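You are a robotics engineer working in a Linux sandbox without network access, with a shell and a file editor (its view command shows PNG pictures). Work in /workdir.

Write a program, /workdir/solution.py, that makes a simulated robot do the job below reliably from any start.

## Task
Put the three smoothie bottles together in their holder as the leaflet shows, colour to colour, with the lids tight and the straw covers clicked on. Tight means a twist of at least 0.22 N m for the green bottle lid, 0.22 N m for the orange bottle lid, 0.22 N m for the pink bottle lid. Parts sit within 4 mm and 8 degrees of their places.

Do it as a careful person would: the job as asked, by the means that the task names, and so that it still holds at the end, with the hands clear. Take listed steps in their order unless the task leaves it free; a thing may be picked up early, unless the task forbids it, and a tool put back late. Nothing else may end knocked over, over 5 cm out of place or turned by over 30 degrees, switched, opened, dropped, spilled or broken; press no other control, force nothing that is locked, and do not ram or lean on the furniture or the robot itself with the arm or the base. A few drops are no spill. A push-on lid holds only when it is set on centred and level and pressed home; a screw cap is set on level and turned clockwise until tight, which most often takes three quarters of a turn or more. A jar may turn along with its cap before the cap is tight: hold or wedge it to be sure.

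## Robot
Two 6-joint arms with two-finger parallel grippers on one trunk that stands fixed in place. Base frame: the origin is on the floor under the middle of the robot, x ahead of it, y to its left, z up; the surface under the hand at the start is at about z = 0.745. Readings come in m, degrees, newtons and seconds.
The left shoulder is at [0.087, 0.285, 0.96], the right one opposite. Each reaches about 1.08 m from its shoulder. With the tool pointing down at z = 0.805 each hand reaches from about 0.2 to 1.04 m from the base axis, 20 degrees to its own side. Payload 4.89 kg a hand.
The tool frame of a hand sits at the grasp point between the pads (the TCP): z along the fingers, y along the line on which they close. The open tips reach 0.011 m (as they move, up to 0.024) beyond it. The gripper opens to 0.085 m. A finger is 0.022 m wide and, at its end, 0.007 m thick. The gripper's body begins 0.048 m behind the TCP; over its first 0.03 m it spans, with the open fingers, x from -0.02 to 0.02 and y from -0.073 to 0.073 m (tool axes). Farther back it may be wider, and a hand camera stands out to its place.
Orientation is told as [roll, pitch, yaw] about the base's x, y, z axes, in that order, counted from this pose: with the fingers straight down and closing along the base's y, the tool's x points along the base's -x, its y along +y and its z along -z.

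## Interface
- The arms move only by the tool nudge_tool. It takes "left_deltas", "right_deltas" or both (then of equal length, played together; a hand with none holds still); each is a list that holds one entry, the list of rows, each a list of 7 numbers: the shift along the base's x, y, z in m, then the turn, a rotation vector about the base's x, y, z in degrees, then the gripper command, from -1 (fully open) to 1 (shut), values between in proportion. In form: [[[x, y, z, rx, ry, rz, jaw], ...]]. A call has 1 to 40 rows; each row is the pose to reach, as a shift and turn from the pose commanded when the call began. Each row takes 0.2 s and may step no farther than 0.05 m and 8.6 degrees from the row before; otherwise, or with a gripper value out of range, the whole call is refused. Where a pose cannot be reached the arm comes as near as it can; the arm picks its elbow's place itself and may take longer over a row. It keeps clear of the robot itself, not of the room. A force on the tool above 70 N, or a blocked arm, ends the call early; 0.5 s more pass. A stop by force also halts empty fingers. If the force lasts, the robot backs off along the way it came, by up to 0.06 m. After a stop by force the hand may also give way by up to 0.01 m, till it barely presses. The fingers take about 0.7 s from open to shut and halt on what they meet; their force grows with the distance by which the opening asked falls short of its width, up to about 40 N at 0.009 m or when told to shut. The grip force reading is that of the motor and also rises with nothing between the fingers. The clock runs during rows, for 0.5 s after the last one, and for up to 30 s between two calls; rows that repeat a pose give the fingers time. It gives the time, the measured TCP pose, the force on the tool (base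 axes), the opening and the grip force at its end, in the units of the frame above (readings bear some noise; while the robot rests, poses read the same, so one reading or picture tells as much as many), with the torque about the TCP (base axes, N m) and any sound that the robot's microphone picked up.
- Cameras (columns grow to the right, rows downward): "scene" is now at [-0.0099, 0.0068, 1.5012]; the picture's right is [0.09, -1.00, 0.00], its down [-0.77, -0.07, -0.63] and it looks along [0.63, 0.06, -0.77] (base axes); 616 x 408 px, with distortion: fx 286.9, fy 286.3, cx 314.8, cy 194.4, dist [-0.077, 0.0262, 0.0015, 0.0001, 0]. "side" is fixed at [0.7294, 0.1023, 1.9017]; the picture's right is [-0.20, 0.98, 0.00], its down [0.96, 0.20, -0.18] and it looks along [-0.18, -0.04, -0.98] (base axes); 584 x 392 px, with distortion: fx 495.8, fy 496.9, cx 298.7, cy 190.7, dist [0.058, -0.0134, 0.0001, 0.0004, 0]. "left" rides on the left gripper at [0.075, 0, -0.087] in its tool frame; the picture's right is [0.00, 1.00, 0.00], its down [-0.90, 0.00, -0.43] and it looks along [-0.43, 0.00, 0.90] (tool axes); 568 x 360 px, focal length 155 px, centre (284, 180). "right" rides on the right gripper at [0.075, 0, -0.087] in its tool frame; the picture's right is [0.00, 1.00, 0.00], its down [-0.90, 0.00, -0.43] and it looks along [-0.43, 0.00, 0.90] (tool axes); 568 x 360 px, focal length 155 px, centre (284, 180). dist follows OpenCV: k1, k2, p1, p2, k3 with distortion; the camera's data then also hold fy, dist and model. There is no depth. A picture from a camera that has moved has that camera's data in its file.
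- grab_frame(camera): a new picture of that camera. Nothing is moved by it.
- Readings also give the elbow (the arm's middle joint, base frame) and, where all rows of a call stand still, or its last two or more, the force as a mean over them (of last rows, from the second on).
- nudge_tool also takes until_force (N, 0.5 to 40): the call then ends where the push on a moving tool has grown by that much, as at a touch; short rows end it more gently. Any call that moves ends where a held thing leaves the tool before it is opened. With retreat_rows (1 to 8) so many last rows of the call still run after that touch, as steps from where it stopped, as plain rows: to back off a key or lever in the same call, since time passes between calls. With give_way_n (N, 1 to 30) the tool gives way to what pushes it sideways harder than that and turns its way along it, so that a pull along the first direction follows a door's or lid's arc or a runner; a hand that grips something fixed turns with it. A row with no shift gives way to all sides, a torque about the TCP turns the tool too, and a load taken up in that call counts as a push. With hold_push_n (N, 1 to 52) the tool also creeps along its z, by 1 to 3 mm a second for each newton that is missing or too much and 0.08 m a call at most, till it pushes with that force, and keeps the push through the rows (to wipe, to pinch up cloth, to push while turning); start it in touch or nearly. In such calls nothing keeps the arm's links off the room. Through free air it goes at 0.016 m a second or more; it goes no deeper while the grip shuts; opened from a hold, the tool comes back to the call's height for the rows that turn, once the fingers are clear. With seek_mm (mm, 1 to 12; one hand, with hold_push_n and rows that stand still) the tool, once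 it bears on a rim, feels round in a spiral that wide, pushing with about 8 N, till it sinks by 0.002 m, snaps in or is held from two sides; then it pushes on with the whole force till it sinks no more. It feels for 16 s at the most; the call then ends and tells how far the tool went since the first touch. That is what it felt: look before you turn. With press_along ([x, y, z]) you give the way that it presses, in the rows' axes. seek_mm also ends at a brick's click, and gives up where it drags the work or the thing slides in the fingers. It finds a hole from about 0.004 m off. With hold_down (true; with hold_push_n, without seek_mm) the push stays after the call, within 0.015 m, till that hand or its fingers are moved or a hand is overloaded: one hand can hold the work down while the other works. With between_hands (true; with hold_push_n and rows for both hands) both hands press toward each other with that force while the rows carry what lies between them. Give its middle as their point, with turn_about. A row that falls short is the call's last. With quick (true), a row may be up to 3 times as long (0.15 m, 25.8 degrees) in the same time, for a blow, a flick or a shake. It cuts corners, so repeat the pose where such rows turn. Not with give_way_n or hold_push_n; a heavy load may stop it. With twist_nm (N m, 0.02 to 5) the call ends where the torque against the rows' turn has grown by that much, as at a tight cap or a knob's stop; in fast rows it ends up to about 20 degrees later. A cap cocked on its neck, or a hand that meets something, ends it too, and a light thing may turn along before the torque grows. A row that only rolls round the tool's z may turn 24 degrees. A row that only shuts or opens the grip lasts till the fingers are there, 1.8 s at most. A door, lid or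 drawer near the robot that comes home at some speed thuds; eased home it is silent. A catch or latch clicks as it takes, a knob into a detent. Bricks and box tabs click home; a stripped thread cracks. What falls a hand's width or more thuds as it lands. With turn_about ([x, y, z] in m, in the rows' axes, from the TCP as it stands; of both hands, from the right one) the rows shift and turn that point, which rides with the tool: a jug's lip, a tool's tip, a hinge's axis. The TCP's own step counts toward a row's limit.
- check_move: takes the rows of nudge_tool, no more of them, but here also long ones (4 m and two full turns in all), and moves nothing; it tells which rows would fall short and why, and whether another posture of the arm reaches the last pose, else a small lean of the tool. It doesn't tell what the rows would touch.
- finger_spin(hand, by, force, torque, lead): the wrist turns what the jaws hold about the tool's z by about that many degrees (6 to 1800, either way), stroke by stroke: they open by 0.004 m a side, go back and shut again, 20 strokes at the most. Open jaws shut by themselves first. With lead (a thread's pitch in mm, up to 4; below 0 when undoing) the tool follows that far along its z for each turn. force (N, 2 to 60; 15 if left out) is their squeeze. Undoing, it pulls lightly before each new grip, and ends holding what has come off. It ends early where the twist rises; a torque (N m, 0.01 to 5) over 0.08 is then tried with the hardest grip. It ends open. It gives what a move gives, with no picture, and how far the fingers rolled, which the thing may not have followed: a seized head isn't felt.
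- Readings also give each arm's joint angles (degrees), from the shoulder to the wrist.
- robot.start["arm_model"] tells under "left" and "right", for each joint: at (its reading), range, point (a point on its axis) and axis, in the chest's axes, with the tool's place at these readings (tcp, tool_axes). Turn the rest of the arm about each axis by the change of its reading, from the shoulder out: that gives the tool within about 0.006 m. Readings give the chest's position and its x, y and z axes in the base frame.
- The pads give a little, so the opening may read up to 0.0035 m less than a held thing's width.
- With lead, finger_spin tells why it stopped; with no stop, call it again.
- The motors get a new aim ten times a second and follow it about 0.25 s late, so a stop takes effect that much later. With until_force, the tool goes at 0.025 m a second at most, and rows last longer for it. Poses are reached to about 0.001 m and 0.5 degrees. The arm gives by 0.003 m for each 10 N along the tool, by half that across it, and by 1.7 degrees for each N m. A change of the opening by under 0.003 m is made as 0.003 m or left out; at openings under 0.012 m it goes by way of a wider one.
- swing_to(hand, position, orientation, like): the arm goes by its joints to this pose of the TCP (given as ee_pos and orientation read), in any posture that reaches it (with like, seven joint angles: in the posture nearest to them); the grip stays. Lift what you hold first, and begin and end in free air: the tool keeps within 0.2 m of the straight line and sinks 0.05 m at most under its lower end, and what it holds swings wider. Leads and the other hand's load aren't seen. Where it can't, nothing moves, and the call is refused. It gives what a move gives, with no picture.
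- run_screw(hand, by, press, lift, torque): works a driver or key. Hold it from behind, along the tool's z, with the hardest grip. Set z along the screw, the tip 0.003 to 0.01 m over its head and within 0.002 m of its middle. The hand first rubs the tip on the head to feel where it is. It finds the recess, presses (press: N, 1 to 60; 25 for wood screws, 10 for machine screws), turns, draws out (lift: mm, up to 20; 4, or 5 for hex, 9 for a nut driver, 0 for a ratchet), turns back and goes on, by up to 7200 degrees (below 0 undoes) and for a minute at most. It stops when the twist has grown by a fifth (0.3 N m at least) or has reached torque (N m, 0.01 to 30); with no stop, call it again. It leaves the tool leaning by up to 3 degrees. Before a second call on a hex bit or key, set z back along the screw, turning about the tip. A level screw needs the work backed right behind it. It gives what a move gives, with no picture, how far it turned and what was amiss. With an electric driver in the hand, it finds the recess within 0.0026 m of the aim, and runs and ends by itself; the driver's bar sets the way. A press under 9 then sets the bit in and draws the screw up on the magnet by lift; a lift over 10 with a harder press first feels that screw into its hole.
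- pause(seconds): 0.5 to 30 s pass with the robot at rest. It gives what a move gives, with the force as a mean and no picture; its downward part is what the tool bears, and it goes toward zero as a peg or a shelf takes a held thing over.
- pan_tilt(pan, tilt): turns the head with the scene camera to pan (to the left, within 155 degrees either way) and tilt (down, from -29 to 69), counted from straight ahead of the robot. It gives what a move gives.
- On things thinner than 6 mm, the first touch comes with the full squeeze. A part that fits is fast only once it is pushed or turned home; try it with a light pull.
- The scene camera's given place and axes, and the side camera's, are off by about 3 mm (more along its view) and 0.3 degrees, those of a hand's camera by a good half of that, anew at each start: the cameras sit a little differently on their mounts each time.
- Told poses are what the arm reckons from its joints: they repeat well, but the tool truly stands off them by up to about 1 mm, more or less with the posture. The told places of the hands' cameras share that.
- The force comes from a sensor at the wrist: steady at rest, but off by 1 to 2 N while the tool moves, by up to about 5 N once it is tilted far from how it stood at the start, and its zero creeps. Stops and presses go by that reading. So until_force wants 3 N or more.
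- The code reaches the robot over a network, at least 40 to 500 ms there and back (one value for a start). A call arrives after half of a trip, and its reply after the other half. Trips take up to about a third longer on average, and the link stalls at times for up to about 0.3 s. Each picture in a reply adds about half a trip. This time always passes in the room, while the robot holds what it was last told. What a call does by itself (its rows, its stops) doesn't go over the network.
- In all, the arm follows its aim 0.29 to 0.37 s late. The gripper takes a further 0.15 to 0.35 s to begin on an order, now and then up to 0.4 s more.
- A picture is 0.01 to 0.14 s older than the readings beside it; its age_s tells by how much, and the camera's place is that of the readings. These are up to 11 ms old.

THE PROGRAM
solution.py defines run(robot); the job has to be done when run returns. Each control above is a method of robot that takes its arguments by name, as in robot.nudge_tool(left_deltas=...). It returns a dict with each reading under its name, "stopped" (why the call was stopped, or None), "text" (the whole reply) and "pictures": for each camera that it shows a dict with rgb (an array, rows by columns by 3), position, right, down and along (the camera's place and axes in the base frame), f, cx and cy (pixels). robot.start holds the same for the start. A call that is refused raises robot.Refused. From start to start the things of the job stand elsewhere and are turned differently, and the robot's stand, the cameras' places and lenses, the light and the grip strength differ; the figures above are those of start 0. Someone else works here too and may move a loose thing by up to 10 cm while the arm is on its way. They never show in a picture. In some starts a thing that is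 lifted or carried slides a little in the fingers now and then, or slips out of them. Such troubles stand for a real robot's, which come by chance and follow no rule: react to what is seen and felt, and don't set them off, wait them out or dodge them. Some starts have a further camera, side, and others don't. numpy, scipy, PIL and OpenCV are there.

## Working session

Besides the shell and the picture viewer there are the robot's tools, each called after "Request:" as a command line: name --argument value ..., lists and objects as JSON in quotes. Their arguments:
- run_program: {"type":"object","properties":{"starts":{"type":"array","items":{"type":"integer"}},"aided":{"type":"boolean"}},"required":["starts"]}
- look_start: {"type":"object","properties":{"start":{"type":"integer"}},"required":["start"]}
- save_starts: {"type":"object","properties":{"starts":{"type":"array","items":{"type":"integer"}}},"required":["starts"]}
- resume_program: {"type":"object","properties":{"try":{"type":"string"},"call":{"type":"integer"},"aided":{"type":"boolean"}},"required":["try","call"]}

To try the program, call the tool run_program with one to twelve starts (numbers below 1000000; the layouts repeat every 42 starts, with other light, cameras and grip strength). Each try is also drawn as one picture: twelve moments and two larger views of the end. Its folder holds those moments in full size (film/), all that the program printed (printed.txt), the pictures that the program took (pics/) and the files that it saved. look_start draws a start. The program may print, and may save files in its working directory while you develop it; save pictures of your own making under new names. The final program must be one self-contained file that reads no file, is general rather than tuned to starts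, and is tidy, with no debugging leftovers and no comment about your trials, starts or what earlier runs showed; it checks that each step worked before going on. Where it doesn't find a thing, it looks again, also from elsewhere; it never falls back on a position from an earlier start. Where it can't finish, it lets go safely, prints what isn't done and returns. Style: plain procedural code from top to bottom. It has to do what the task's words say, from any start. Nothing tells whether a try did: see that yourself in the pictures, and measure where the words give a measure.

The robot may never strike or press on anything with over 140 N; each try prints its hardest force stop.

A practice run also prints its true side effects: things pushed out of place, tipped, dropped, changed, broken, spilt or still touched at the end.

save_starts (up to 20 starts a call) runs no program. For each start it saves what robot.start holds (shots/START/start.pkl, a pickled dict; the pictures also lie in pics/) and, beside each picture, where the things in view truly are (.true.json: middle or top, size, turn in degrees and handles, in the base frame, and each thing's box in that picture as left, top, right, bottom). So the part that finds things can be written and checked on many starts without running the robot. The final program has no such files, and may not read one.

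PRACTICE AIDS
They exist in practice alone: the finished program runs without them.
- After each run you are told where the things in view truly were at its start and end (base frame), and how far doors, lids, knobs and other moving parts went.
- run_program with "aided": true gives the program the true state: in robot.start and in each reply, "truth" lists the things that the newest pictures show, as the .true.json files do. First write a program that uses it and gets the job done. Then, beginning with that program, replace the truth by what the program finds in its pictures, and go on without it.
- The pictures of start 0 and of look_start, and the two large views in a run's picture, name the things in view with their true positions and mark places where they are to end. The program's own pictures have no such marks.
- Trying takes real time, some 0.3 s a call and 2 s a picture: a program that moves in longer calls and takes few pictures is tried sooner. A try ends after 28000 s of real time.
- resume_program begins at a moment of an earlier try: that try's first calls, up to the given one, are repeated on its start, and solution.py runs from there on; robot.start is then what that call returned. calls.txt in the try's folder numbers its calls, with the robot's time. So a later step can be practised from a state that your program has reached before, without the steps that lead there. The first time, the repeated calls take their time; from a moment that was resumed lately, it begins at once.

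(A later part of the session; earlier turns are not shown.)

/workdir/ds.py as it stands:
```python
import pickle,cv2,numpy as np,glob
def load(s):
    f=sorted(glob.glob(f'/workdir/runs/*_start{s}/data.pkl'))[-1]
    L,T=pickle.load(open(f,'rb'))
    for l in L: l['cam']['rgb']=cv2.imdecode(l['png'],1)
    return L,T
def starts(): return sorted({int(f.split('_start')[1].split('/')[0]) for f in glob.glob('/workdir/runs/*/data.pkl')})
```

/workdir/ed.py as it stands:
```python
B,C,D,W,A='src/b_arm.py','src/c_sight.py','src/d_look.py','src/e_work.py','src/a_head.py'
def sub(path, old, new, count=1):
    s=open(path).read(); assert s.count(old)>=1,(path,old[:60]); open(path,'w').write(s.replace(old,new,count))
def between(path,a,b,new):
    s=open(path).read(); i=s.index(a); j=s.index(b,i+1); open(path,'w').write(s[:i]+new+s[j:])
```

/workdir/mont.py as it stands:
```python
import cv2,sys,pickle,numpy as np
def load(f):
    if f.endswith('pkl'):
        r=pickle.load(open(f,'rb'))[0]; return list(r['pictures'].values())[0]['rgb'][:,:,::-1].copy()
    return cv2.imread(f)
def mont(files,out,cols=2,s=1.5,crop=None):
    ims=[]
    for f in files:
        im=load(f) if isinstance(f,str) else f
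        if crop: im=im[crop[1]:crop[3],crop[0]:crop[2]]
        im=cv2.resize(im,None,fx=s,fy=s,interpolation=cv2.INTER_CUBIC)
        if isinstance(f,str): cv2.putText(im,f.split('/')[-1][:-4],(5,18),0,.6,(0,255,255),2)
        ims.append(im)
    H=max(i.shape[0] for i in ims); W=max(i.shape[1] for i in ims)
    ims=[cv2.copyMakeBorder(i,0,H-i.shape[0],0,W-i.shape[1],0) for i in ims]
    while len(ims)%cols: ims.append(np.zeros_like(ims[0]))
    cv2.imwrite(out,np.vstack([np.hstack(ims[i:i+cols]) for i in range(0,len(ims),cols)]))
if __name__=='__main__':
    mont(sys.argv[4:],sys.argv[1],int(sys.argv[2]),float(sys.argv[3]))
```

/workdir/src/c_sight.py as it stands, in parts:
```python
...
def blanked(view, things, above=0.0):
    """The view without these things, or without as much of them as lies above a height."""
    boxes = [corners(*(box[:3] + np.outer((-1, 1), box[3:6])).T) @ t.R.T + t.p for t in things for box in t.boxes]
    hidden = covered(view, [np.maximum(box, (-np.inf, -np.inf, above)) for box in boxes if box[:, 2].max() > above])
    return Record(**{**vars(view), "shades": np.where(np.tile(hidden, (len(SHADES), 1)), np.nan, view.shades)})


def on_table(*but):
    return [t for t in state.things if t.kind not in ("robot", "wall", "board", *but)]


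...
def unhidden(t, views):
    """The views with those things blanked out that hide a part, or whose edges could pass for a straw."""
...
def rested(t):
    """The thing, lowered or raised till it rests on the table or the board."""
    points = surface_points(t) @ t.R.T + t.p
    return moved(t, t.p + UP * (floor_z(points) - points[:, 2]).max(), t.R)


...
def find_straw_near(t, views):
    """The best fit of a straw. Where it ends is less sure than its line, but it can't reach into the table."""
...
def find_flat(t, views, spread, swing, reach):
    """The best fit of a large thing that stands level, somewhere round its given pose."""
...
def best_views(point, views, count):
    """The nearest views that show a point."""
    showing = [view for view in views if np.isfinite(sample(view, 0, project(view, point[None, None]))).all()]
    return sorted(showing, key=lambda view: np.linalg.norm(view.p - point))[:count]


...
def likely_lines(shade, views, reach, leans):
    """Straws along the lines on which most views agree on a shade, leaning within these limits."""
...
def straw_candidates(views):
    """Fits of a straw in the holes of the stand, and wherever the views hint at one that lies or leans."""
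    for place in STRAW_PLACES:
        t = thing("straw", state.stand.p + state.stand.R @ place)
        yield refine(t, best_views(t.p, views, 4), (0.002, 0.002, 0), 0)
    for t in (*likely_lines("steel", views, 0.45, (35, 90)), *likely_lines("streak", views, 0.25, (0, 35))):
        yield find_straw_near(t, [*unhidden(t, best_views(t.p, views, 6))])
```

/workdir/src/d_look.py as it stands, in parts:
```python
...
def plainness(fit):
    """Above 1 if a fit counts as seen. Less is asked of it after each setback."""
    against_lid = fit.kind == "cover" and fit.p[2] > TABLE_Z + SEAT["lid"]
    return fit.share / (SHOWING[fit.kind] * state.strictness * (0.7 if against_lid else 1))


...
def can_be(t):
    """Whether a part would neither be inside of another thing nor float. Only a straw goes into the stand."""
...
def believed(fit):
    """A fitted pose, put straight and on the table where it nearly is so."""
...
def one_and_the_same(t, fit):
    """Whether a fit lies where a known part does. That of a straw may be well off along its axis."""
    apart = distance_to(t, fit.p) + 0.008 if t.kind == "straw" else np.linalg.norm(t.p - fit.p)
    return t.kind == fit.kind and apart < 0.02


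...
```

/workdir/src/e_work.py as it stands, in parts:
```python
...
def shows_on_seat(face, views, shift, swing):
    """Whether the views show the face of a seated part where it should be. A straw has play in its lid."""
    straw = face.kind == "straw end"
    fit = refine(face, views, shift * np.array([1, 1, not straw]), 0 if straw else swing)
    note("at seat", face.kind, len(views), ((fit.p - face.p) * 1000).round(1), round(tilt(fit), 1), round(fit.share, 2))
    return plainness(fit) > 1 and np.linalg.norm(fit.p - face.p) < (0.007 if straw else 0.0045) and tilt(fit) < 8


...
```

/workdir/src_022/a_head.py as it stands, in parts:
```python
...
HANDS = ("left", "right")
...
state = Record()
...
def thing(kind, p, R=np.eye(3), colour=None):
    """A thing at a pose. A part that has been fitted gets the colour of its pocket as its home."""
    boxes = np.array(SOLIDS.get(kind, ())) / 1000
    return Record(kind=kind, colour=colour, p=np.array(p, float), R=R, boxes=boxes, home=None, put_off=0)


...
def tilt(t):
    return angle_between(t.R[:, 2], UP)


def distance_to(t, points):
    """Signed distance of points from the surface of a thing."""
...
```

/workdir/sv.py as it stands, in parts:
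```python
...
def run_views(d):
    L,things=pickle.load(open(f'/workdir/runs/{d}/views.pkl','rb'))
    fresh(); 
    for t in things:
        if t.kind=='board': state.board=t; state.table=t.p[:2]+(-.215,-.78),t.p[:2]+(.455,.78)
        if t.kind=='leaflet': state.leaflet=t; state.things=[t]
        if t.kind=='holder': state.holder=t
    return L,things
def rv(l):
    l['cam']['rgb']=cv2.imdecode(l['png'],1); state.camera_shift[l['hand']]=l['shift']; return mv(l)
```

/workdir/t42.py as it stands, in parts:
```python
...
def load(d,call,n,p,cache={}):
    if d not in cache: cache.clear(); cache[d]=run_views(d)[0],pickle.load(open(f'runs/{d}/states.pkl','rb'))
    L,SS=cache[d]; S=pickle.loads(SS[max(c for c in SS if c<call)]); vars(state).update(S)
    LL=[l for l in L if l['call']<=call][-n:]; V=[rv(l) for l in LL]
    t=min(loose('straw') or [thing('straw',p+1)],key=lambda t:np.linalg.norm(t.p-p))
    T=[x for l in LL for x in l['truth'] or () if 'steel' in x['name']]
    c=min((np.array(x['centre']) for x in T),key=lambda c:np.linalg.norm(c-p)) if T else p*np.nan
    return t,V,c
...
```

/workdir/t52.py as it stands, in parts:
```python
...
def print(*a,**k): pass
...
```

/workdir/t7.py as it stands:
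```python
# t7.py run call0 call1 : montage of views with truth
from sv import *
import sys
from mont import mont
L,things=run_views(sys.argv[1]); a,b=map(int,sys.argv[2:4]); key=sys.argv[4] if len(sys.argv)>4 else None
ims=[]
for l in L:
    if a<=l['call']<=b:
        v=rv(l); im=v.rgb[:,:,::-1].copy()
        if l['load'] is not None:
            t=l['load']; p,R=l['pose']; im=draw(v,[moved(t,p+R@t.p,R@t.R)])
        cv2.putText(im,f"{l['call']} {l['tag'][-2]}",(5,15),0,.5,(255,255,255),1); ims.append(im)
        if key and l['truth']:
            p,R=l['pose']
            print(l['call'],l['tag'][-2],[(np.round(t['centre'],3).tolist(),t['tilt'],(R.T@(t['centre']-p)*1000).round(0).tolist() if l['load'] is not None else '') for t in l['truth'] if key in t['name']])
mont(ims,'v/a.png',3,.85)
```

```bash
cd /workdir && for k in "neck 1" "neck [2-4]" "flange 1" "flange [2-4]"; do echo "$k:"; grep -h "at seat $k" runs/02*/log.txt | awk '{print $NF}' | sort -n | head -30 | tr '\n' ' '; echo; grep -h "at seat $k" runs/02*/log.txt | wc -l; done; awk '$1>=95 && $1<=175' runs/026_start147/log.txt | cut -c1-220
```

```text
neck 1:
0.37 0.39 0.42 0.42 0.42 0.44 0.44 0.45 0.45 0.46 0.46 0.47 0.47 0.47 0.47 0.48 0.48 0.48 0.49 0.49 0.49 0.5 0.5 0.5 0.5 0.5 0.5 0.5 0.5 0.5 
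208
neck [2-4]:
0.03 0.03 0.03 0.03 0.03 0.04 0.04 0.04 0.05 0.06 0.06 0.06 0.06 0.06 0.06 0.06 0.06 0.07 0.07 0.44 0.46 0.48 0.48 0.49 0.49 0.49 
26
flange 1:
0.66 0.66 0.71 0.71 0.71 0.72 0.74 0.74 0.74 0.74 0.75 0.75 0.76 0.76 0.77 0.77 0.77 0.78 0.78 0.78 0.79 0.79 0.79 0.79 0.8 0.8 0.8 0.8 0.8 0.81 
208
flange [2-4]:
0.16 0.16 0.17 0.17 0.17 0.17 0.17 0.18 0.18 0.18 0.18 0.18 0.18 0.18 0.18 0.19 0.19 0.2 0.21 0.21 0.21 0.22 0.22 0.22 0.23 0.23 0.24 0.24 0.25 0.26 
48
 107  235.5 holder [-0.9 -1.5  0. ] 0.1 0.4
 115  251.1 holder [-0.7  0.8  0. ] 0.2 0.42
 115  251.1 at seat neck 4 [1.2 4.7 0.1] 9.4 0.04
 115  251.1 found bottle orange [0.624 0.258 0.785] 91 0.38 candidates
 115  251.1 > advance bottle orange
 124  275.7 studied bottle orange left 4 [0.6252 0.2574 0.7849] 91 0.45 dz -1.3
 126  279.3 before grasp bottle [ 1.  -0.5  0. ] 0.62 lean 2 0.07
 129  286.1 gripped bottle 0.0545 28.0 [0.5, -0.1, 0.2]
 131  286.1   text ['stopped in row 3 (left hand): the held thing left the tool; the commanded pose is now the measured one']
 131  287.8 SETBACK advance bottle orange the left hand was stopped while it rose | stopped in row 3 (left hand): the held thing left the tool; the commanded pose is now the measured one
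 131  287.8 > advance bottle orange
 133  298.4 LOST bottle [0.658 0.151 0.772]
 151  324.8 holder [ 1.5 -0.1  0. ] -0.8 0.39
 151  324.8 gone bottle pink [0.658 0.35  0.819] 0.01
 151  324.8 found bottle pink [0.583 0.429 0.773] 91 0.52 candidates
 159  343.5 holder [-1.5  0.1  0. ] -0.0 0.42
 159  343.5 at seat neck 4 [ 3.5  5.5 -1. ] 11.0 0.06
 159  343.5 found bottle orange [0.624 0.254 0.784] 90 0.4 candidates
 159  343.5 > advance bottle orange
 168  370.7 studied bottle orange left 4 [0.6247 0.2532 0.7846] 90 0.44 dz -0.3
 170  376.1 before grasp bottle [-0.1 -1.6  0. ] 0.63 lean 30 0.07
 173  383.2 gripped bottle 0.0541 28.0 [-1.6, -0.6, -0.7]
```

```bash
cd /workdir && awk '$1>=430 && $1<=680' runs/026_start149/log.txt | grep -v "  text" | cut -c1-200; cat t52.py t53.py; python t7.py 026_start149 560 590 "steel" | tail -1 | cut -c1-350
```

```text
 432 1066.5 > advance straw green
 441 1090.9 studied straw None left 4 [0.6562 0.1246 0.841 ] 0 0.56 dz -1.0
 443 1093.7 before grasp straw [0.4 0.4 0. ] 0.74 lean 0 0.024
 446 1101.6 gripped straw 0.0076 42.5 [-1.1, 1.0, -0.1]
 449 1108.7 RELEASE straw [0.584 0.138 0.902] 0
 451 1112.3 SETBACK advance straw green the left arm was stopped on its way | None
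 451 1112.3 > advance straw green
 451 1112.3 LOST straw [0.583 0.138 0.902]
 468 1143.2 holder [ 1.2 -0.5  0. ] -0.8 0.42
 477 1167.5 holder [-0.2 -0.2  0. ] -0.6 0.43
 477 1167.5 at seat straw end 4 [ 2.1 -2.9  0. ] 0.0 0.15
 477 1167.5 found straw None [0.676 0.063 0.879] 4 0.37 candidates
 477 1167.5 > advance straw green
 485 1198.0 studied straw None left 4 [0.6563 0.0697 0.841 ] 0 0.54 dz -1.1
 487 1203.8 before grasp straw [0.8 0.2 0. ] 0.7 lean 45 0.024
 490 1212.4 gripped straw 0.008 43.0 [0.3, 0.8, -1.4]
 493 1217.0 RELEASE straw [0.639 0.081 0.939] 0
 495 1220.7 SETBACK advance straw green the left arm was stopped on its way | None
 495 1220.7 > advance straw green
 495 1220.7 LOST straw [0.639 0.08  0.94 ]
 512 1257.6 holder [-0.2  1.2  0. ] -0.6 0.43
 521 1282.1 holder [ 0.5 -1.1  0. ] -0.5 0.43
 521 1282.1 at seat straw end 4 [ 1.6 -2.2  0. ] 0.0 0.18
 521 1282.1 found straw None [0.744 0.051 0.749] 90 0.56 candidates
 521 1282.1 > advance straw green
 529 1313.0 studied straw None left 4 [0.6672 0.0608 0.9489] 6 0.28 dz 0.0
 529 1313.0 SETBACK advance straw green the straw is not where it was | None
 529 1313.0 > advance straw orange
 537 1334.7 studied straw None left 4 [0.6562 0.0155 0.841 ] 0 0.57 dz -1.1
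 539 1337.7 before grasp straw [ 0.4 -0.4  0. ] 0.82 lean 0 0.024
 542 1345.8 gripped straw 0.0076 43.2 [-1.0, 0.3, 0.1]
 546 1353.0 holder [-0.1  1.2  0. ] -0.6 0.36
 546 1353.0 aim straw [0.5108 0.0716 0.8925] 0.52 [-1.4 -0.2  0. ] -0.0
 551 1372.4 lowered straw (0, 0) True -0.4 [-1.6, 0.4, -0.2]
 555 1378.3 at seat straw end 1 [-0.2  0.9  0. ] 0.0 0.84
 555 1378.3 > advance straw pink
 563 1396.9 studied straw None left 4 [0.7433 0.0504 0.749 ] 90 0.49 dz 1.5
 572 1423.1 studied straw None right 4 [0.7439 0.0476 0.749 ] 90 0.55 dz 4.2
 572 1423.1 SETBACK advance straw pink there is no room to take the straw | None
 572 1423.1 > advance straw pink
 581 1450.6 studied straw None left 4 [0.7442 0.0488 0.749 ] 90 0.51 dz 1.8
 590 1477.1 studied straw None right 4 [0.7443 0.0431 0.749 ] 90 0.52 dz 4.8
 590 1477.1 SETBACK advance straw pink there is no room to take the straw | None
 590 1477.1 > advance straw pink
 599 1503.2 studied straw None left 4 [0.7437 0.0499 0.749 ] 90 0.51 dz 2.1
 608 1529.5 studied straw None right 4 [0.7433 0.0491 0.749 ] 90 0.52 dz 1.9
 608 1529.5 SETBACK advance straw pink there is no room to take the straw | None
 608 1529.5 > advance straw green
 617 1557.2 studied straw None left 4 [0.7443 0.0494 0.749 ] 90 0.5 dz 1.7
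 626 1584.0 studied straw None right 4 [0.7433 0.0511 0.749 ] 90 0.54 dz 3.1
 626 1584.0 SETBACK advance straw green there is no room to take the straw | None
 626 1584.0 > advance straw green
 635 1610.5 studied straw None left 4 [0.7443 0.0495 0.749 ] 90 0.55 dz 0.6
 644 1636.8 studied straw None right 4 [0.7433 0.0527 0.749 ] 90 0.5 dz 3.9
 644 1636.8 SETBACK advance straw green there is no room to take the straw | None
 644 1636.8 > advance straw green
 653 1664.0 studied straw None left 4 [0.7437 0.0501 0.749 ] 90 0.51 dz 1.8
 662 1690.8 studied straw None right 4 [0.7441 0.0447 0.749 ] 90 0.54 dz 4.9
 662 1690.8 SETBACK advance straw green there is no room to take the straw | None
 662 1690.8 > advance straw pink
 671 1717.4 studied straw None left 4 [0.7436 0.0502 0.749 ] 90 0.52 dz 2.6
 680 1744.0 studied straw None right 4 [0.743  0.0524 0.749 ] 90 0.49 dz 3.9
 680 1744.0 SETBACK advance straw pink there is no room to take the straw | None
 680 1744.0 > advance straw pink
# offline planner test on all layouts, random headings: t6.py seed starts...
import os; os.environ['OMP_NUM_THREADS']='1'; os.environ['OPENBLAS_NUM_THREADS']='1'
import sys,time,collections; from tab import truth
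for n in ('a_head','b_arm','c_sight','d_look','e_work'): exec(compile(open(f'/workdir/src/{n}.py').read(),n,'exec'))
def note(*a):
    if a[0] in('SETBACK','hemmed in'): out.append(' '.join(map(str,a[:-2] if a[0]=='SETBACK' else a)))
def kind_of(n): return 'cover' if 'cover' in n else 'lid' if 'lid' in n else 'bottle' if 'smoothie' in n else 'strainer' if 'insert' in n else 'straw' if 'steel' in n else None
def follow(hand,path,**k): state.aim[hand]=path[0][-1],path[1][-1]; return False
def tool_pose(hand): return state.aim[hand]
def take_view(hand): return 1
def rise(hand,h,w=UP): state.aim[hand]=state.aim[hand][0]+h*w,state.aim[hand][1]
def set_jaws(hand,o): state.jaw[hand]=o
def reading(hand,n): return state.load[hand].width if state.load[hand] else 0
def study(hand,t): return bool(views_round(hand,t))
def take(hand,t,g):
    roomy=clearance(hand,stretch(hand,(g.hover+.1*UP,g.R),(g.hover,g.R),.01),FULL_OPEN)>.008 and way_to(hand,g.hover,g.R)
    state.jaw[hand]=FULL_OPEN if roomy else g.opening; travel(hand,g.hover,g.R); forget(t); state.load[hand]=g.load; state.jaw[hand]=0; state.aim[hand]=g.p+lift_for(t)*UP,g.R; state.taken_from=g.p,g.R; out.append('%d/%.0f'%(angle_between(g.load.R[:,2],-UP),free_fall(g.load)*1000)) if t.kind=='straw' and tilt(t)>8 else 0
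def set_down(hand,p,R):
    travel(hand,p+.025*UP,R); state.aim[hand]=p,R; w=state.load[hand].width; t=let_go(hand); b=believed(t); t.p,t.R=b.p,b.R; steps[t.uid]+='S' if tilt(t)<8 else 'R' if w==WIDTH[t.kind] or w==.034 else 'E'
def aim(hand,colour):
    l=state.load[hand]; R=seat_turn(hand,l,colour); pt=at_height(seated(l.kind,colour).p,TABLE_Z+ENTRY[l.kind]); travel(hand,*overhead_pose(hand,pt,frame(-UP,R@l.R[1]))); return pt,R
def lower_in(hand,pt,R):
    l=state.load[hand]; travel(hand,*holding_pose(l,pt+(HEIGHT[l.kind]/2+.034)*UP,R)); state.aim[hand]=holding_pose(l,at_height(pt,TABLE_Z+SEAT[l.kind]+free_fall(l)),R)
def finish(hand,colour,m,turned=0): t=let_go(hand); mark_fitted(t,colour); steps[t.uid]+='F'
def search_again(*a): raise Setback('search')


import pickle
def grip(hand,t,g): travel(hand,g.hover,g.R); forget(t); state.load[hand]=g.load; state.aim[hand]=g.p,g.R; out.append('PULL')
def search_again(*a):
    state.lost=False
    for t in gone():
        t.put_off=0; state.things.append(t)
def gone(): return [t for t in ALL if not any(getattr(o,'uid',None)==t.uid for o in state.things)]
print_=print
def print(*a,**k): pass
def play(name):
    global out,steps,ALL
    out=[]; steps=collections.defaultdict(str); t0=time.time()
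    state.aim={h:(np.array([.42,SIDE[h]*.52,1.1]),TOOL_DOWN) for h in HANDS}; state.load={h:None for h in HANDS}; state.jaw={h:FULL_OPEN for h in HANDS}
    state.lost=state.pulled=False; state.reply={'stopped':None,'t':0}; state.doubted=[]
    for i,t in enumerate(loose()): t.uid=t.kind[:3]+str(i); t.put_off=0
    ALL=loose()
    trouble=dict.fromkeys(product(KINDS,COLOURS),0); assemble('straw',trouble)
    ok=all(fitted('straw',c) for c in COLOURS)
    print_(name,ok,{k:v for k,v in steps.items() if v!='F'},collections.Counter(o[-18:] for o in out).most_common(),'%.0fs'%(time.time()-t0),flush=True); return ok
for a in sys.argv[1:]:
    d,call=a.split(':'); call=int(call); SS=pickle.load(open(f'runs/{d}/states.pkl','rb')); vars(state).update(pickle.loads(SS[max(c for c in SS if c<=call)]))
    L,_=pickle.load(open(f'runs/{d}/views.pkl','rb'))
    T=[t for l in L if l['call']>call+5 and l['truth'] for t in l['truth'] if 'steel' in t['name'] and t['tilt']>80 and t['centre'][2]<.77][0]
    state.things=[t for t in state.things if not fallen_straw(t)]+[thing('straw',T['centre'],frame(level(T['yaw']+90),UP))]
    while len([t for t in state.things if t.kind=='straw'])<3:
        c=[c for c in COLOURS if not fitted('straw',c)][0]; t=seated('straw',c); t.home=c; state.things.append(t)
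    play(a)
import os; os.environ['OMP_NUM_THREADS']='1'
import sys,pickle,collections
for n in ('a_head','b_arm','c_sight','d_look','e_work'): exec(compile(open(f'/workdir/src/{n}.py').read(),n,'exec'))
for a in sys.argv[1:]:
    d,call=a.split(':'); call=int(call); SS=pickle.load(open(f'runs/{d}/states.pkl','rb')); vars(state).update(pickle.loads(SS[max(c for c in SS if c<=call)]))
    L,_=pickle.load(open(f'runs/{d}/views.pkl','rb'))
    T=[t for l in L if l['call']>call+5 and l['truth'] for t in l['truth'] if 'steel' in t['name'] and t['tilt']>80 and t['centre'][2]<.77][0]
    t=thing('straw',T['centre'],frame(level(T['yaw']+90),UP)); state.things=[o for o in state.things if o.kind!='straw' or o.home]+[t]; state.strictness=.6
    print(a,(t.p-state.stand.p).round(3),(t.p-state.leaflet.p).round(3),T['yaw'],heading(state.leaflet.R[:,0]))
    h='left'; state.aim={k:(np.array([.42,SIDE[k]*.52,1.1]),TOOL_DOWN) for k in HANDS}
    G=list(straw_grasps(t)); R=list(with_room(h,t,G)); print(len(R),[(bool(route(h,state.aim[h],(g.hover,g.R),g.opening)),seat_turn(h,g.load,'green') is not None) for g in R][:6])
    def worst(g,w):
        P=stretch(h,(g.p+.07*way_out(g.R),g.R),(g.p,g.R),.01); S=hand_spheres(w); X=(S[:,:3]@P[1].swapaxes(1,2)+P[0][:,None]); best=(1,)
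        for o in state.things:
            if o is t or o.kind=='board': continue
            D=distance_to(o,X)-S[:,3]; i=np.unravel_index(D.argmin(),D.shape)
            best=min(best,(round(float(D[i]),4),o.kind,(S[i[1]]*1000).round().tolist()))
        return best
    for g in sorted(G,key=lambda g:-worst(g,.013)[0])[:8:2]: print('  ',worst(g,.013),round(angle_between(g.R[:,2],-UP)),round(clearance(h,single(g.p,g.R),.008,skip=[t]),4))
590 views_round [([0.583, 0.138, 0.841], 0, ''), ([0.745, 0.048, 0.749], 90, ''), ([0.512, 0.072, 0.85], 0, '')]
```

View /workdir/v/a.png

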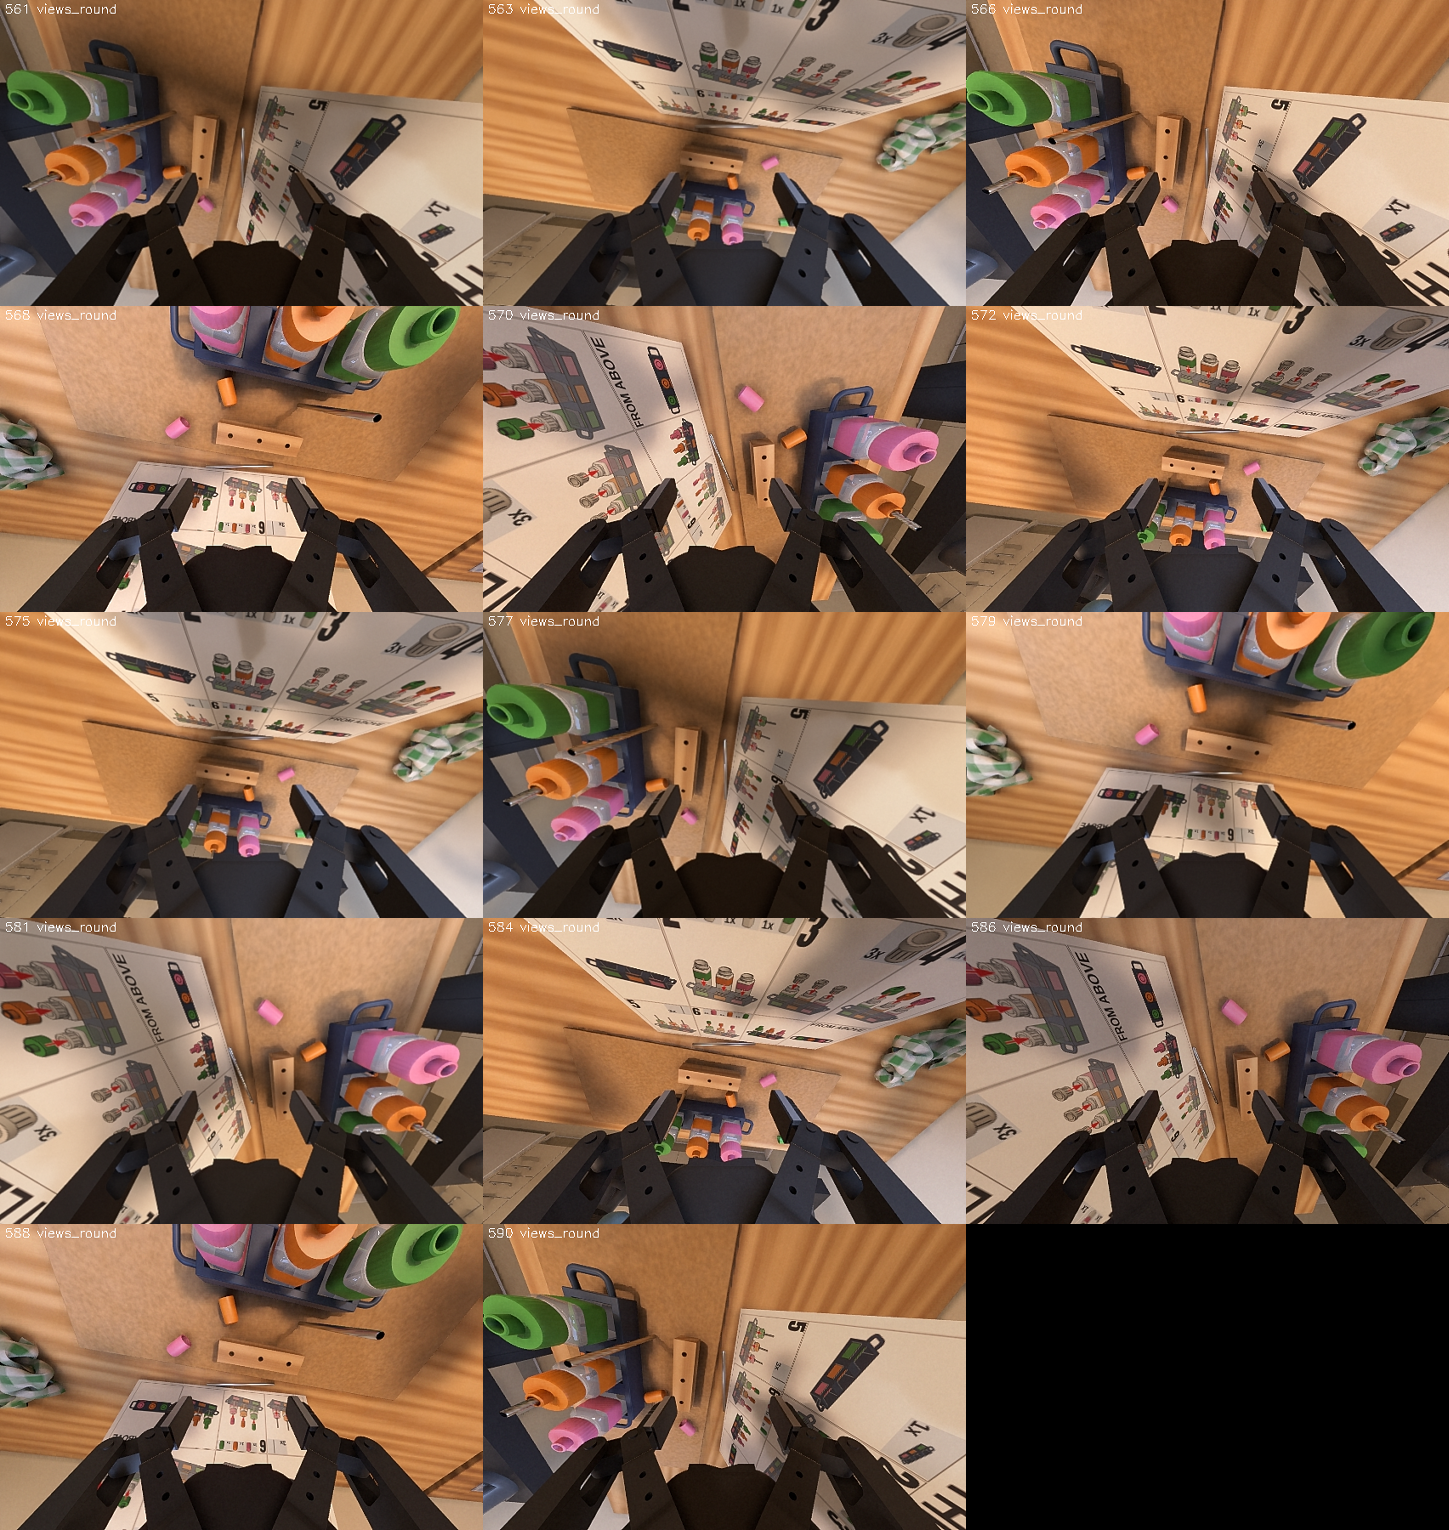

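```bash
cd /workdir && cat > t57.py <<'EOF'
# t57.py run:call ... : replay the straw search that ended at this call
import sv
from sv import *
import sys
exec(compile(open('src/d_look.py').read(),'d','exec'),vars(sv)); from sv import *
for a in sys.argv[1:]:
    d,call=a.split(':'); call=int(call); L,_=run_views(d)
    SS=pickle.load(open(f'runs/{d}/states.pkl','rb')); c0=max(c for c in SS if c<call); vars(state).update(pickle.loads(SS[c0]))
    state.load={h:None for h in HANDS}
    ls=[l for l in L if c0<l['call']<=call]; views=[rv(l) for l in ls]
    T={tuple(np.round(t['centre'],3)):t['tilt'] for l in ls for t in l['truth'] if 'steel' in t['name']}
    print(a,len(views),{str(np.array(k)):v for k,v in T.items()},state.strictness)
    for f in straw_candidates(views):
        f=believed(f); print('  ',f.p.round(3),round(tilt(f)),'share %.2f merit %.0f'%(f.share,f.merit),can_be(f),any(one_and_the_same(t,f) for t in state.things))
    for k,v in T.items():
        if v<3:
            t=thing('straw',k); f=find_straw_near(t,[*unhidden(t,best_views(t.p,views,6))]); print('  true',np.array(k),f.p.round(3),round(tilt(f)),'share %.2f merit %.0f'%(f.share,f.merit))
EOF
timeout 500 python t57.py 026_start149:477 026_start149:521; grep -h "found straw" runs/02[3-6]*/log.txt | awk '{for(i=1;i<=NF;i++) if($i=="candidates"||$i=="perched_candidates") print $(i-2), $(i-1)}' | awk '$1<35' | sort -n | tr '\n' ';'
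```

```text
026_start149:477 12 {'[0.583 0.138 0.841]': 0, '[0.656 0.07  0.841]': 0, '[0.656 0.015 0.841]': 0} 0.92
   [0.655 0.125 0.841] 0 share 0.30 merit 111 True False
   [0.654 0.07  0.841] 0 share 0.55 merit 303 True True
   [0.656 0.016 0.841] 0 share 0.56 merit 281 True True
   [ 0.35  -0.33   0.749] 90 share 0.19 merit 37 True False
   [ 0.95  -0.013  0.956] 90 share 0.18 merit 6 False False
   [0.587 0.139 0.912] 40 share 0.12 merit -15 False False
   [ 0.774 -0.185  0.939] 52 share 0.08 merit -11 False False
   [0.549 0.038 0.829] 34 share 0.39 merit 20 True False
   [0.675 0.039 0.9  ] 13 share 0.45 merit 101 False False
   [0.67  0.05  0.976] 25 share 0.43 merit 76 True False
   [0.672 0.053 0.935] 8 share 0.54 merit 103 False False
  true [0.583 0.138 0.841] [0.578 0.134 0.84 ] 4 share 0.54 merit 320
  true [0.656 0.07  0.841] [0.655 0.07  0.841] 0 share 0.57 merit 282
  true [0.656 0.015 0.841] [0.656 0.015 0.841] 1 share 0.68 merit 288
026_start149:521 12 {'[0.583 0.138 0.841]': 0, '[0.745 0.048 0.749]': 90, '[0.656 0.015 0.841]': 0} 0.808
   [0.657 0.125 0.841] 0 share 0.25 merit 70 True False
   [0.655 0.07  0.841] 0 share 0.23 merit 56 True False
   [0.655 0.016 0.841] 0 share 0.59 merit 309 True True
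   [0.744 0.052 0.749] 90 share 0.56 merit 257 True False
   [0.739 0.051 0.761] 73 share 0.53 merit 227 True False
   [0.729 0.046 0.8  ] 52 share 0.43 merit 106 True False
   [0.72  0.102 0.81 ] 42 share 0.23 merit 28 True False
   [0.704 0.102 0.886] 17 share 0.74 merit 24 False False
   [0.725 0.071 0.825] 21 share 0.50 merit 27 True False
   [0.723 0.133 0.825] 20 share 0.41 merit 18 True False
   [0.73  0.05  0.821] 29 share 0.43 merit 32 True False
  true [0.583 0.138 0.841] [0.579 0.136 0.84 ] 3 share 0.50 merit 248
  true [0.656 0.015 0.841] [0.656 0.016 0.841] 1 share 0.65 merit 320
0 0.22;0 0.25;0 0.25;0 0.27;0 0.28;0 0.3;0 0.31;0 0.35;0 0.37;0 0.4;0 0.42;0 0.42;0 0.42;0 0.54;0 0.56;0 0.58;0 0.59;0 0.61;0 0.63;0 0.66;0 0.68;3 0.49;3 0.57;3 0.68;4 0.37;6 0.21;8 0.36;9 0.3;9 0.51;13 0.45;14 0.49;15 0.88;17 0.36;17 0.39;18 0.36;18 0.4;19 0.51;22 0.58;22 0.67;23 0.39;25 0.28;28 0.28;28 0.32;28 0.37;28 0.42;29 0.67;30 0.33;31 0.29;31 0.62;32 0.29;32 0.29;33 0.25;33 0.36;33 0.38;34 0.24;34 0.3;34 0.33;34 0.34;
```

```bash
cd /workdir && cat > /tmp/e3.py <<'EOF'
exec(open('/workdir/ed.py').read())
sub(C,'''    """Fits of a straw in the holes of the stand, and wherever the views hint at one that lies or leans."""''','''    """Fits of a straw in the holes of the stand, and wherever the views hint at one that stands, lies or leans."""''')
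sub(C,'''    for t in (*likely_lines("steel", views, 0.45, (35, 90)), *likely_lines("streak", views, 0.25, (0, 35))):
''','''    on_end = rested(thing("straw", state.holder.p + (0.06, 0, 0)))
    on_end = find_flat(on_end, [blanked(view, on_table()) for view in views], (0.1, 0.2, 0), 0, 0.006)
    for t in (on_end, *likely_lines("steel", views, 0.45, (35, 90)), *likely_lines("streak", views, 0.25, (0, 35))):
''')
sub(W,'''    return plainness(fit) > 1 and np.linalg.norm(fit.p - face.p) < (0.007 if straw else 0.0045) and tilt(fit) < 8
''','''    plain = plainness(fit) > (1.4 if straw and len(views) == 1 else 1)
    return plain and np.linalg.norm(fit.p - face.p) < (0.007 if straw else 0.0045) and tilt(fit) < 8
''')
EOF
python /tmp/e3.py; cat > t58.py <<'EOF'
# replay all straw searches of some runs; rows: true?, share, merit, tilt, source index
import sv
from sv import *
import sys,glob,re
exec(compile(open('src/d_look.py').read(),'d','exec'),vars(sv)); from sv import *
rows=[]
for f in sorted(glob.glob(sys.argv[1])):
    d=f.split('/')[1]; calls=sorted({int(l.split()[0]) for l in open(f) if re.search(r'at seat straw end [2-4]',l)})
    if not calls: continue
    L,_=run_views(d); SS=pickle.load(open(f'runs/{d}/states.pkl','rb')); seen=set()
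    for call in calls:
        c0=max(c for c in SS if c<call); vars(state).update(pickle.loads(SS[c0])); state.load={h:None for h in HANDS}
        ls=[l for l in L if c0<l['call']<=call]
        if not any('overview' in l['tag'] for l in ls): continue
        T={tuple(np.round(t['centre'],2)):t for l in ls for t in l['truth'] if 'steel' in t['name']}
        known=[t for t in state.things if t.kind=='straw']
        want=[t for t in T.values() if t['centre'][2]>.7 and abs(t['centre'][2]-.85)>.003 and not any(np.linalg.norm(k.p-t['centre'])<.02 for k in known)]
        key=tuple(tuple(np.round(t['centre'],2)) for t in want)
        if key in seen: continue
        seen.add(key); views=[rv(l) for l in ls]; got=[]
        for i,fit in enumerate(straw_candidates(views)):
            fit=believed(fit)
            if not can_be(fit) or any(one_and_the_same(t,fit) for t in state.things): continue
            true=any(distance_to(fit,np.array(t['centre']))<.008 and abs(min(t['tilt'],180-t['tilt'])-min(tilt(fit),180-tilt(fit)))<20 for t in want)
            if true or fit.share>.228: got.append((round(fit.merit),round(float(fit.share),2),round(tilt(fit)),i,true))
        got.sort(reverse=True); print(d,call,[t['tilt'] for t in want],' '.join(('T' if g[4] else 'f')+'%d/%.2f/%d/#%d'%g[:4] for g in got),flush=True)
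EOF
(timeout 570 python t58.py 'runs/026*/log.txt' > /tmp/a.txt 2>&1 &  timeout 570 python t58.py 'runs/025*/log.txt' > /tmp/b.txt 2>&1; wait); cat /tmp/a.txt /tmp/b.txt | cut -c1-230
```

```text
026_start136 441 [] f99/0.28/0/#0 f55/0.34/20/#9 f49/0.25/34/#10 f23/0.30/17/#8 f5/0.32/47/#5
026_start136 514 [0] T147/0.58/4/#3 T123/0.50/0/#9 f80/0.25/0/#1 f34/0.24/5/#8 f32/0.31/19/#10
026_start139 479 [61] T252/0.57/60/#4 f125/0.39/39/#5 f68/0.31/38/#6 f21/0.26/0/#3
026_start139 523 [90] T335/0.48/90/#4 T258/0.41/82/#6 T150/0.43/73/#5 f69/0.28/22/#9 f59/0.24/0/#1 f38/0.34/29/#8 f11/0.26/24/#10 f3/0.24/35/#11
026_start140 491 [90] T100/0.32/90/#5 f54/0.25/90/#7
026_start140 538 [90, 0] T93/0.31/90/#6 f85/0.25/90/#5 f68/0.26/70/#7 f37/0.24/6/#3 T13/0.19/17/#8
026_start144 499 [90] T315/0.53/86/#6 T269/0.50/90/#4 T261/0.49/90/#7 T172/0.37/80/#5
026_start145 502 [90] T440/0.58/90/#4 T425/0.57/90/#5
026_start145 548 [90] T393/0.55/90/#7 T393/0.55/90/#4 T223/0.38/77/#5 f212/0.37/76/#6 f89/0.40/0/#3
026_start145 740 [] f71/0.24/0/#0 f67/0.24/0/#2 f61/0.24/0/#1
026_start146 438 [90] T364/0.59/90/#4 f307/0.51/77/#5 f86/0.44/20/#10 f61/0.23/67/#6
026_start146 498 [] 
026_start147 613 [] 
026_start148 552 [0] T260/0.59/0/#8 T259/0.59/0/#3
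026_start148 598 [] 
026_start149 477 [0] f111/0.30/0/#0 f101/0.53/20/#9 f90/0.30/0/#3 f50/0.27/6/#10
026_start149 521 [0, 90] T256/0.52/4/#3 T251/0.55/90/#4 f135/0.46/62/#5 f103/0.40/47/#7 f70/0.25/0/#0 f32/0.24/39/#6 f26/0.54/18/#8 f23/0.62/22/#9 f23/0.30/18/#11
026_start150 473 [0] T122/0.39/0/#3 f95/0.39/19/#9 f81/0.50/15/#8 f73/0.43/4/#11 T10/0.16/0/#0
026_start150 519 [90] T423/0.61/90/#4 f217/0.38/76/#5 f23/0.26/60/#7
026_start150 570 [61] T204/0.52/60/#4 T156/0.45/51/#6 f47/0.27/19/#10 f14/0.32/19/#8
026_start151 514 [64] T230/0.57/63/#4 f88/0.24/90/#7 f68/0.23/0/#0 f64/0.25/0/#1 f53/0.31/30/#9 f41/0.30/11/#8
026_start151 662 [90] T403/0.62/90/#4 T397/0.61/85/#5 f348/0.56/80/#6 f159/0.32/68/#7 f74/0.25/0/#2 f65/0.23/0/#1 f61/0.28/31/#8 f59/0.23/0/#0
026_start152 472 [126] T201/0.58/55/#4 f16/0.31/27/#11 f10/0.24/15/#8
026_start152 518 [90] T422/0.59/90/#4 f137/0.30/59/#6 T118/0.25/74/#5 f94/0.27/0/#1
025_start128 502 [90] T353/0.56/90/#4 T339/0.56/90/#5 f78/0.27/32/#10 f73/0.28/38/#7 f60/0.23/0/#0 f38/0.30/12/#11
025_start128 595 [34] f69/0.27/0/#1
025_start128 734 [90] f112/0.35/86/#5 f83/0.39/90/#6 f68/0.36/90/#4 f61/0.23/0/#1 f57/0.26/18/#10 f32/0.48/30/#9
025_start130 462 [87] T174/0.53/90/#4 f150/0.48/69/#5 f148/0.47/64/#6 f39/0.28/24/#11
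025_start130 507 [90] T396/0.59/90/#4 f72/0.41/30/#8 f30/0.39/17/#9 f30/0.33/33/#11 f23/0.30/43/#5 f17/0.27/39/#7
025_start133 507 [90] T421/0.56/90/#4 f152/0.35/71/#5 f88/0.31/0/#1 f79/0.25/0/#0 f50/0.27/39/#6 f7/0.23/20/#9
025_start133 586 [0] T462/0.68/0/#3 T459/0.68/0/#8 T393/0.69/0/#2 f89/0.27/0/#1 f78/0.27/0/#0
025_start135 511 [90] T509/0.59/90/#4
025_start135 555 [90] f107/0.32/4/#3 f99/0.29/0/#1 f97/0.28/0/#0 f60/0.24/31/#10
025_start136 486 [] f66/0.24/0/#0 f42/0.35/19/#9 f9/0.29/18/#11 f6/0.35/45/#4
025_start136 560 [90] T505/0.60/90/#4 T478/0.57/86/#5 T310/0.42/81/#6 f56/0.23/0/#0 f29/0.24/6/#8 f23/0.31/27/#11
025_start137 446 [] f76/0.28/0/#1
025_start138 433 [] f94/0.57/16/#8 f89/0.44/6/#10
025_start138 477 [61] 
025_start139 544 [4] f46/0.23/0/#1 T22/0.55/0/#3
025_start139 588 [4, 90] T285/0.45/90/#4 T216/0.37/81/#6 f145/0.33/71/#5
025_start139 936 [90] T240/0.48/90/#4 f117/0.31/69/#5 f106/0.30/59/#7 f47/0.24/13/#9 f44/0.23/12/#8
025_start140 483 [0] T279/0.55/0/#3 T269/0.52/0/#8 f71/0.25/25/#11 f71/0.23/90/#4 f70/0.25/90/#6 f59/0.25/0/#1
025_start140 530 [0] T136/0.65/5/#8 f133/0.33/20/#11 f81/0.25/90/#5
025_start141 459 [] 
025_start141 529 [0] T299/0.58/0/#3 T289/0.57/0/#8 f100/0.28/0/#0 f84/0.25/0/#2 f72/0.25/0/#1 f29/0.23/30/#10
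025_start141 574 [90] T320/0.51/90/#4 T269/0.46/82/#5 T191/0.37/73/#7 f114/0.32/0/#1 f83/0.26/0/#0 f73/0.28/53/#6
025_start141 677 [90] T419/0.52/90/#4 T413/0.52/90/#5 f81/0.24/0/#2 f76/0.26/0/#0 f75/0.27/0/#1
025_start142 512 [90] T316/0.53/90/#4 T276/0.54/83/#6 f114/0.27/69/#5 f96/0.33/48/#7 f40/0.30/29/#8
025_start142 560 [124] T223/0.60/55/#4 T146/0.49/69/#6 T135/0.50/48/#7 f84/0.25/0/#0 f82/0.24/0/#2 f69/0.26/0/#1
025_start143 549 [90] T402/0.56/90/#4 T163/0.29/73/#6 T84/0.25/72/#5
025_start143 593 [89] T409/0.58/90/#4 f119/0.28/70/#5 f65/0.24/0/#0
```

```bash
cd /workdir && cat > t59.py <<'EOF'
from sv import *
import glob
for f in sorted(glob.glob('runs/02[56]*/log.txt')):
    lines=open(f).read().split('\n'); d=f.split('/')[1]
    calls=[int(l.split()[0]) for l in lines if '> pull_holder' in l]
    if not calls: continue
    L,_=pickle.load(open(f'runs/{d}/views.pkl','rb'))
    for c in calls:
        g=[l for l in L if c<l['call']<c+8 and 'pull_holder' in l['tag']]
        if not g: continue
        g=g[0]; x=lambda l:[t['centre'] for t in l['truth'] if t['name']=='orange smoothie bottle']
        after=[x(l)[0] for l in L if l['call']>g['call']+5 and x(l)][0]
        k=[l for l in lines if l.split() and l.split()[0].isdigit() and c<int(l.split()[0])<c+9 and 'gripped' in l][0].split()
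        print(d,c,k[3:6],'closing.x %.2f'%abs(g['pose'][1][0,1]),((np.array(after)-x(g)[0])*1000).round())
EOF
python t59.py
```

```text
025_start128 699 ['lid', '0.052', '26.5'] closing.x 0.71 [-17.   1.   0.]
025_start135 663 ['lid', '0.0519', '27.4'] closing.x 0.87 [-22.   2.   0.]
025_start136 588 ['lid', '0.0513', '27.3'] closing.x 0.26 [0. 0. 0.]
025_start138 657 ['lid', '0.0516', '23.9'] closing.x 0.87 [-23.   1.   0.]
025_start139 901 ['lid', '0.0513', '23.1'] closing.x 0.00 [0. 0. 0.]
025_start140 586 ['lid', '0.052', '39.2'] closing.x 0.26 [0. 0. 0.]
025_start141 106 ['bottle', '0.0429', '23.5'] closing.x 1.00 [-24.   0.   0.]
026_start136 541 ['lid', '0.0517', '27.8'] closing.x 0.26 [-1. -1.  0.]
026_start140 589 ['lid', '0.052', '38.6'] closing.x 0.50 [0. 0. 0.]
026_start140 717 ['lid', '0.052', '38.7'] closing.x 0.25 [-2.  0.  0.]
026_start144 114 ['bottle', '0.0424', '27.5'] closing.x 0.97 [-34.  -2.   0.]
026_start145 166 ['bottle', '0.0428', '28.8'] closing.x 1.00 [-32.   1.   0.]
026_start146 555 ['lid', '0.0515', '41.6'] closing.x 0.26 [0. 0. 0.]
026_start147 666 ['lid', '0.0513', '27.5'] closing.x 0.26 [-2.  0.  0.]
026_start148 478 ['lid', '0.0516', '38.3'] closing.x 0.50 [-12.  -6.   0.]
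026_start150 653 ['lid', '0.0522', '42.6'] closing.x 0.01 [0. 1. 0.]
026_start151 413 ['lid', '0.0517', '26.8'] closing.x 0.01 [0. 1. 0.]
026_start152 598 ['lid', '0.052', '35.2'] closing.x 0.26 [0. 0. 0.]
```

```bash
cd /workdir && python - <<'EOF'
import glob,re
n=0
for f in sorted(glob.glob('runs/02*/log.txt')+glob.glob('runs/01[5-9]*/log.txt')):
    seq=[]; lean=None
    for l in open(f):
        m=re.search(r'before grasp straw.*lean (\d+)',l)
        if m: lean=m[1]
        m=re.search(r'lowered straw \((.*)\) (\w+) (\S+)',l)
        if m: seq.append(m[3])
        elif seq and '  text' not in l:
            n+=1
            if len(seq)>1: print(f[5:17],lean,' '.join(seq))
            seq=[]
print(n)
EOF
```

```text
023_start122 30 118.6 118.5 118.5 118.4 118.4 118.3 118.1 117.9 118.1 117.7 117.9 117.7 117.8 117.6 117.5 117.1 117.5
025_start139 49 121.0 120.8 121.0 120.9 120.9 120.4 108.8 120.8 108.5 120.4 108.6 120.4 108.6 108.6 108.2 120.1 108.3
025_start141 30 111.2 -3.9
025_start142 45 137.9 137.7 137.9 -3.5
025_start143 30 110.2 109.8 110.0 109.7 109.6 109.5 121.7 109.7 110.1 109.5 109.4 109.5 121.5 109.3 109.3 109.3 121.2
026_start145 30 113.3 113.2 113.1 113.0 113.0 101.0 112.9 100.9 100.1 100.0 99.3 99.0 98.4 97.1 13.2
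026_start151 20 148.8 148.9 148.9 148.8 148.8 148.6 148.7 148.8 148.6 148.7 148.6 136.8 148.7 148.9 148.8 136.8 4.4
279
```

```bash
cd /workdir && grep -h "lowered straw" runs/02*/log.txt runs/01[5-9]*/log.txt | sed 's/.*) //' | awk '$2<60{print $1, int($2)}' | sort | uniq -c
```

```text
     12 False -3
      7 False -4
      4 True -1
      5 True -2
    148 True 0
      7 True 1
      1 True 13
     70 True 2
     20 True 3
      1 True 4
      1 True 7
```

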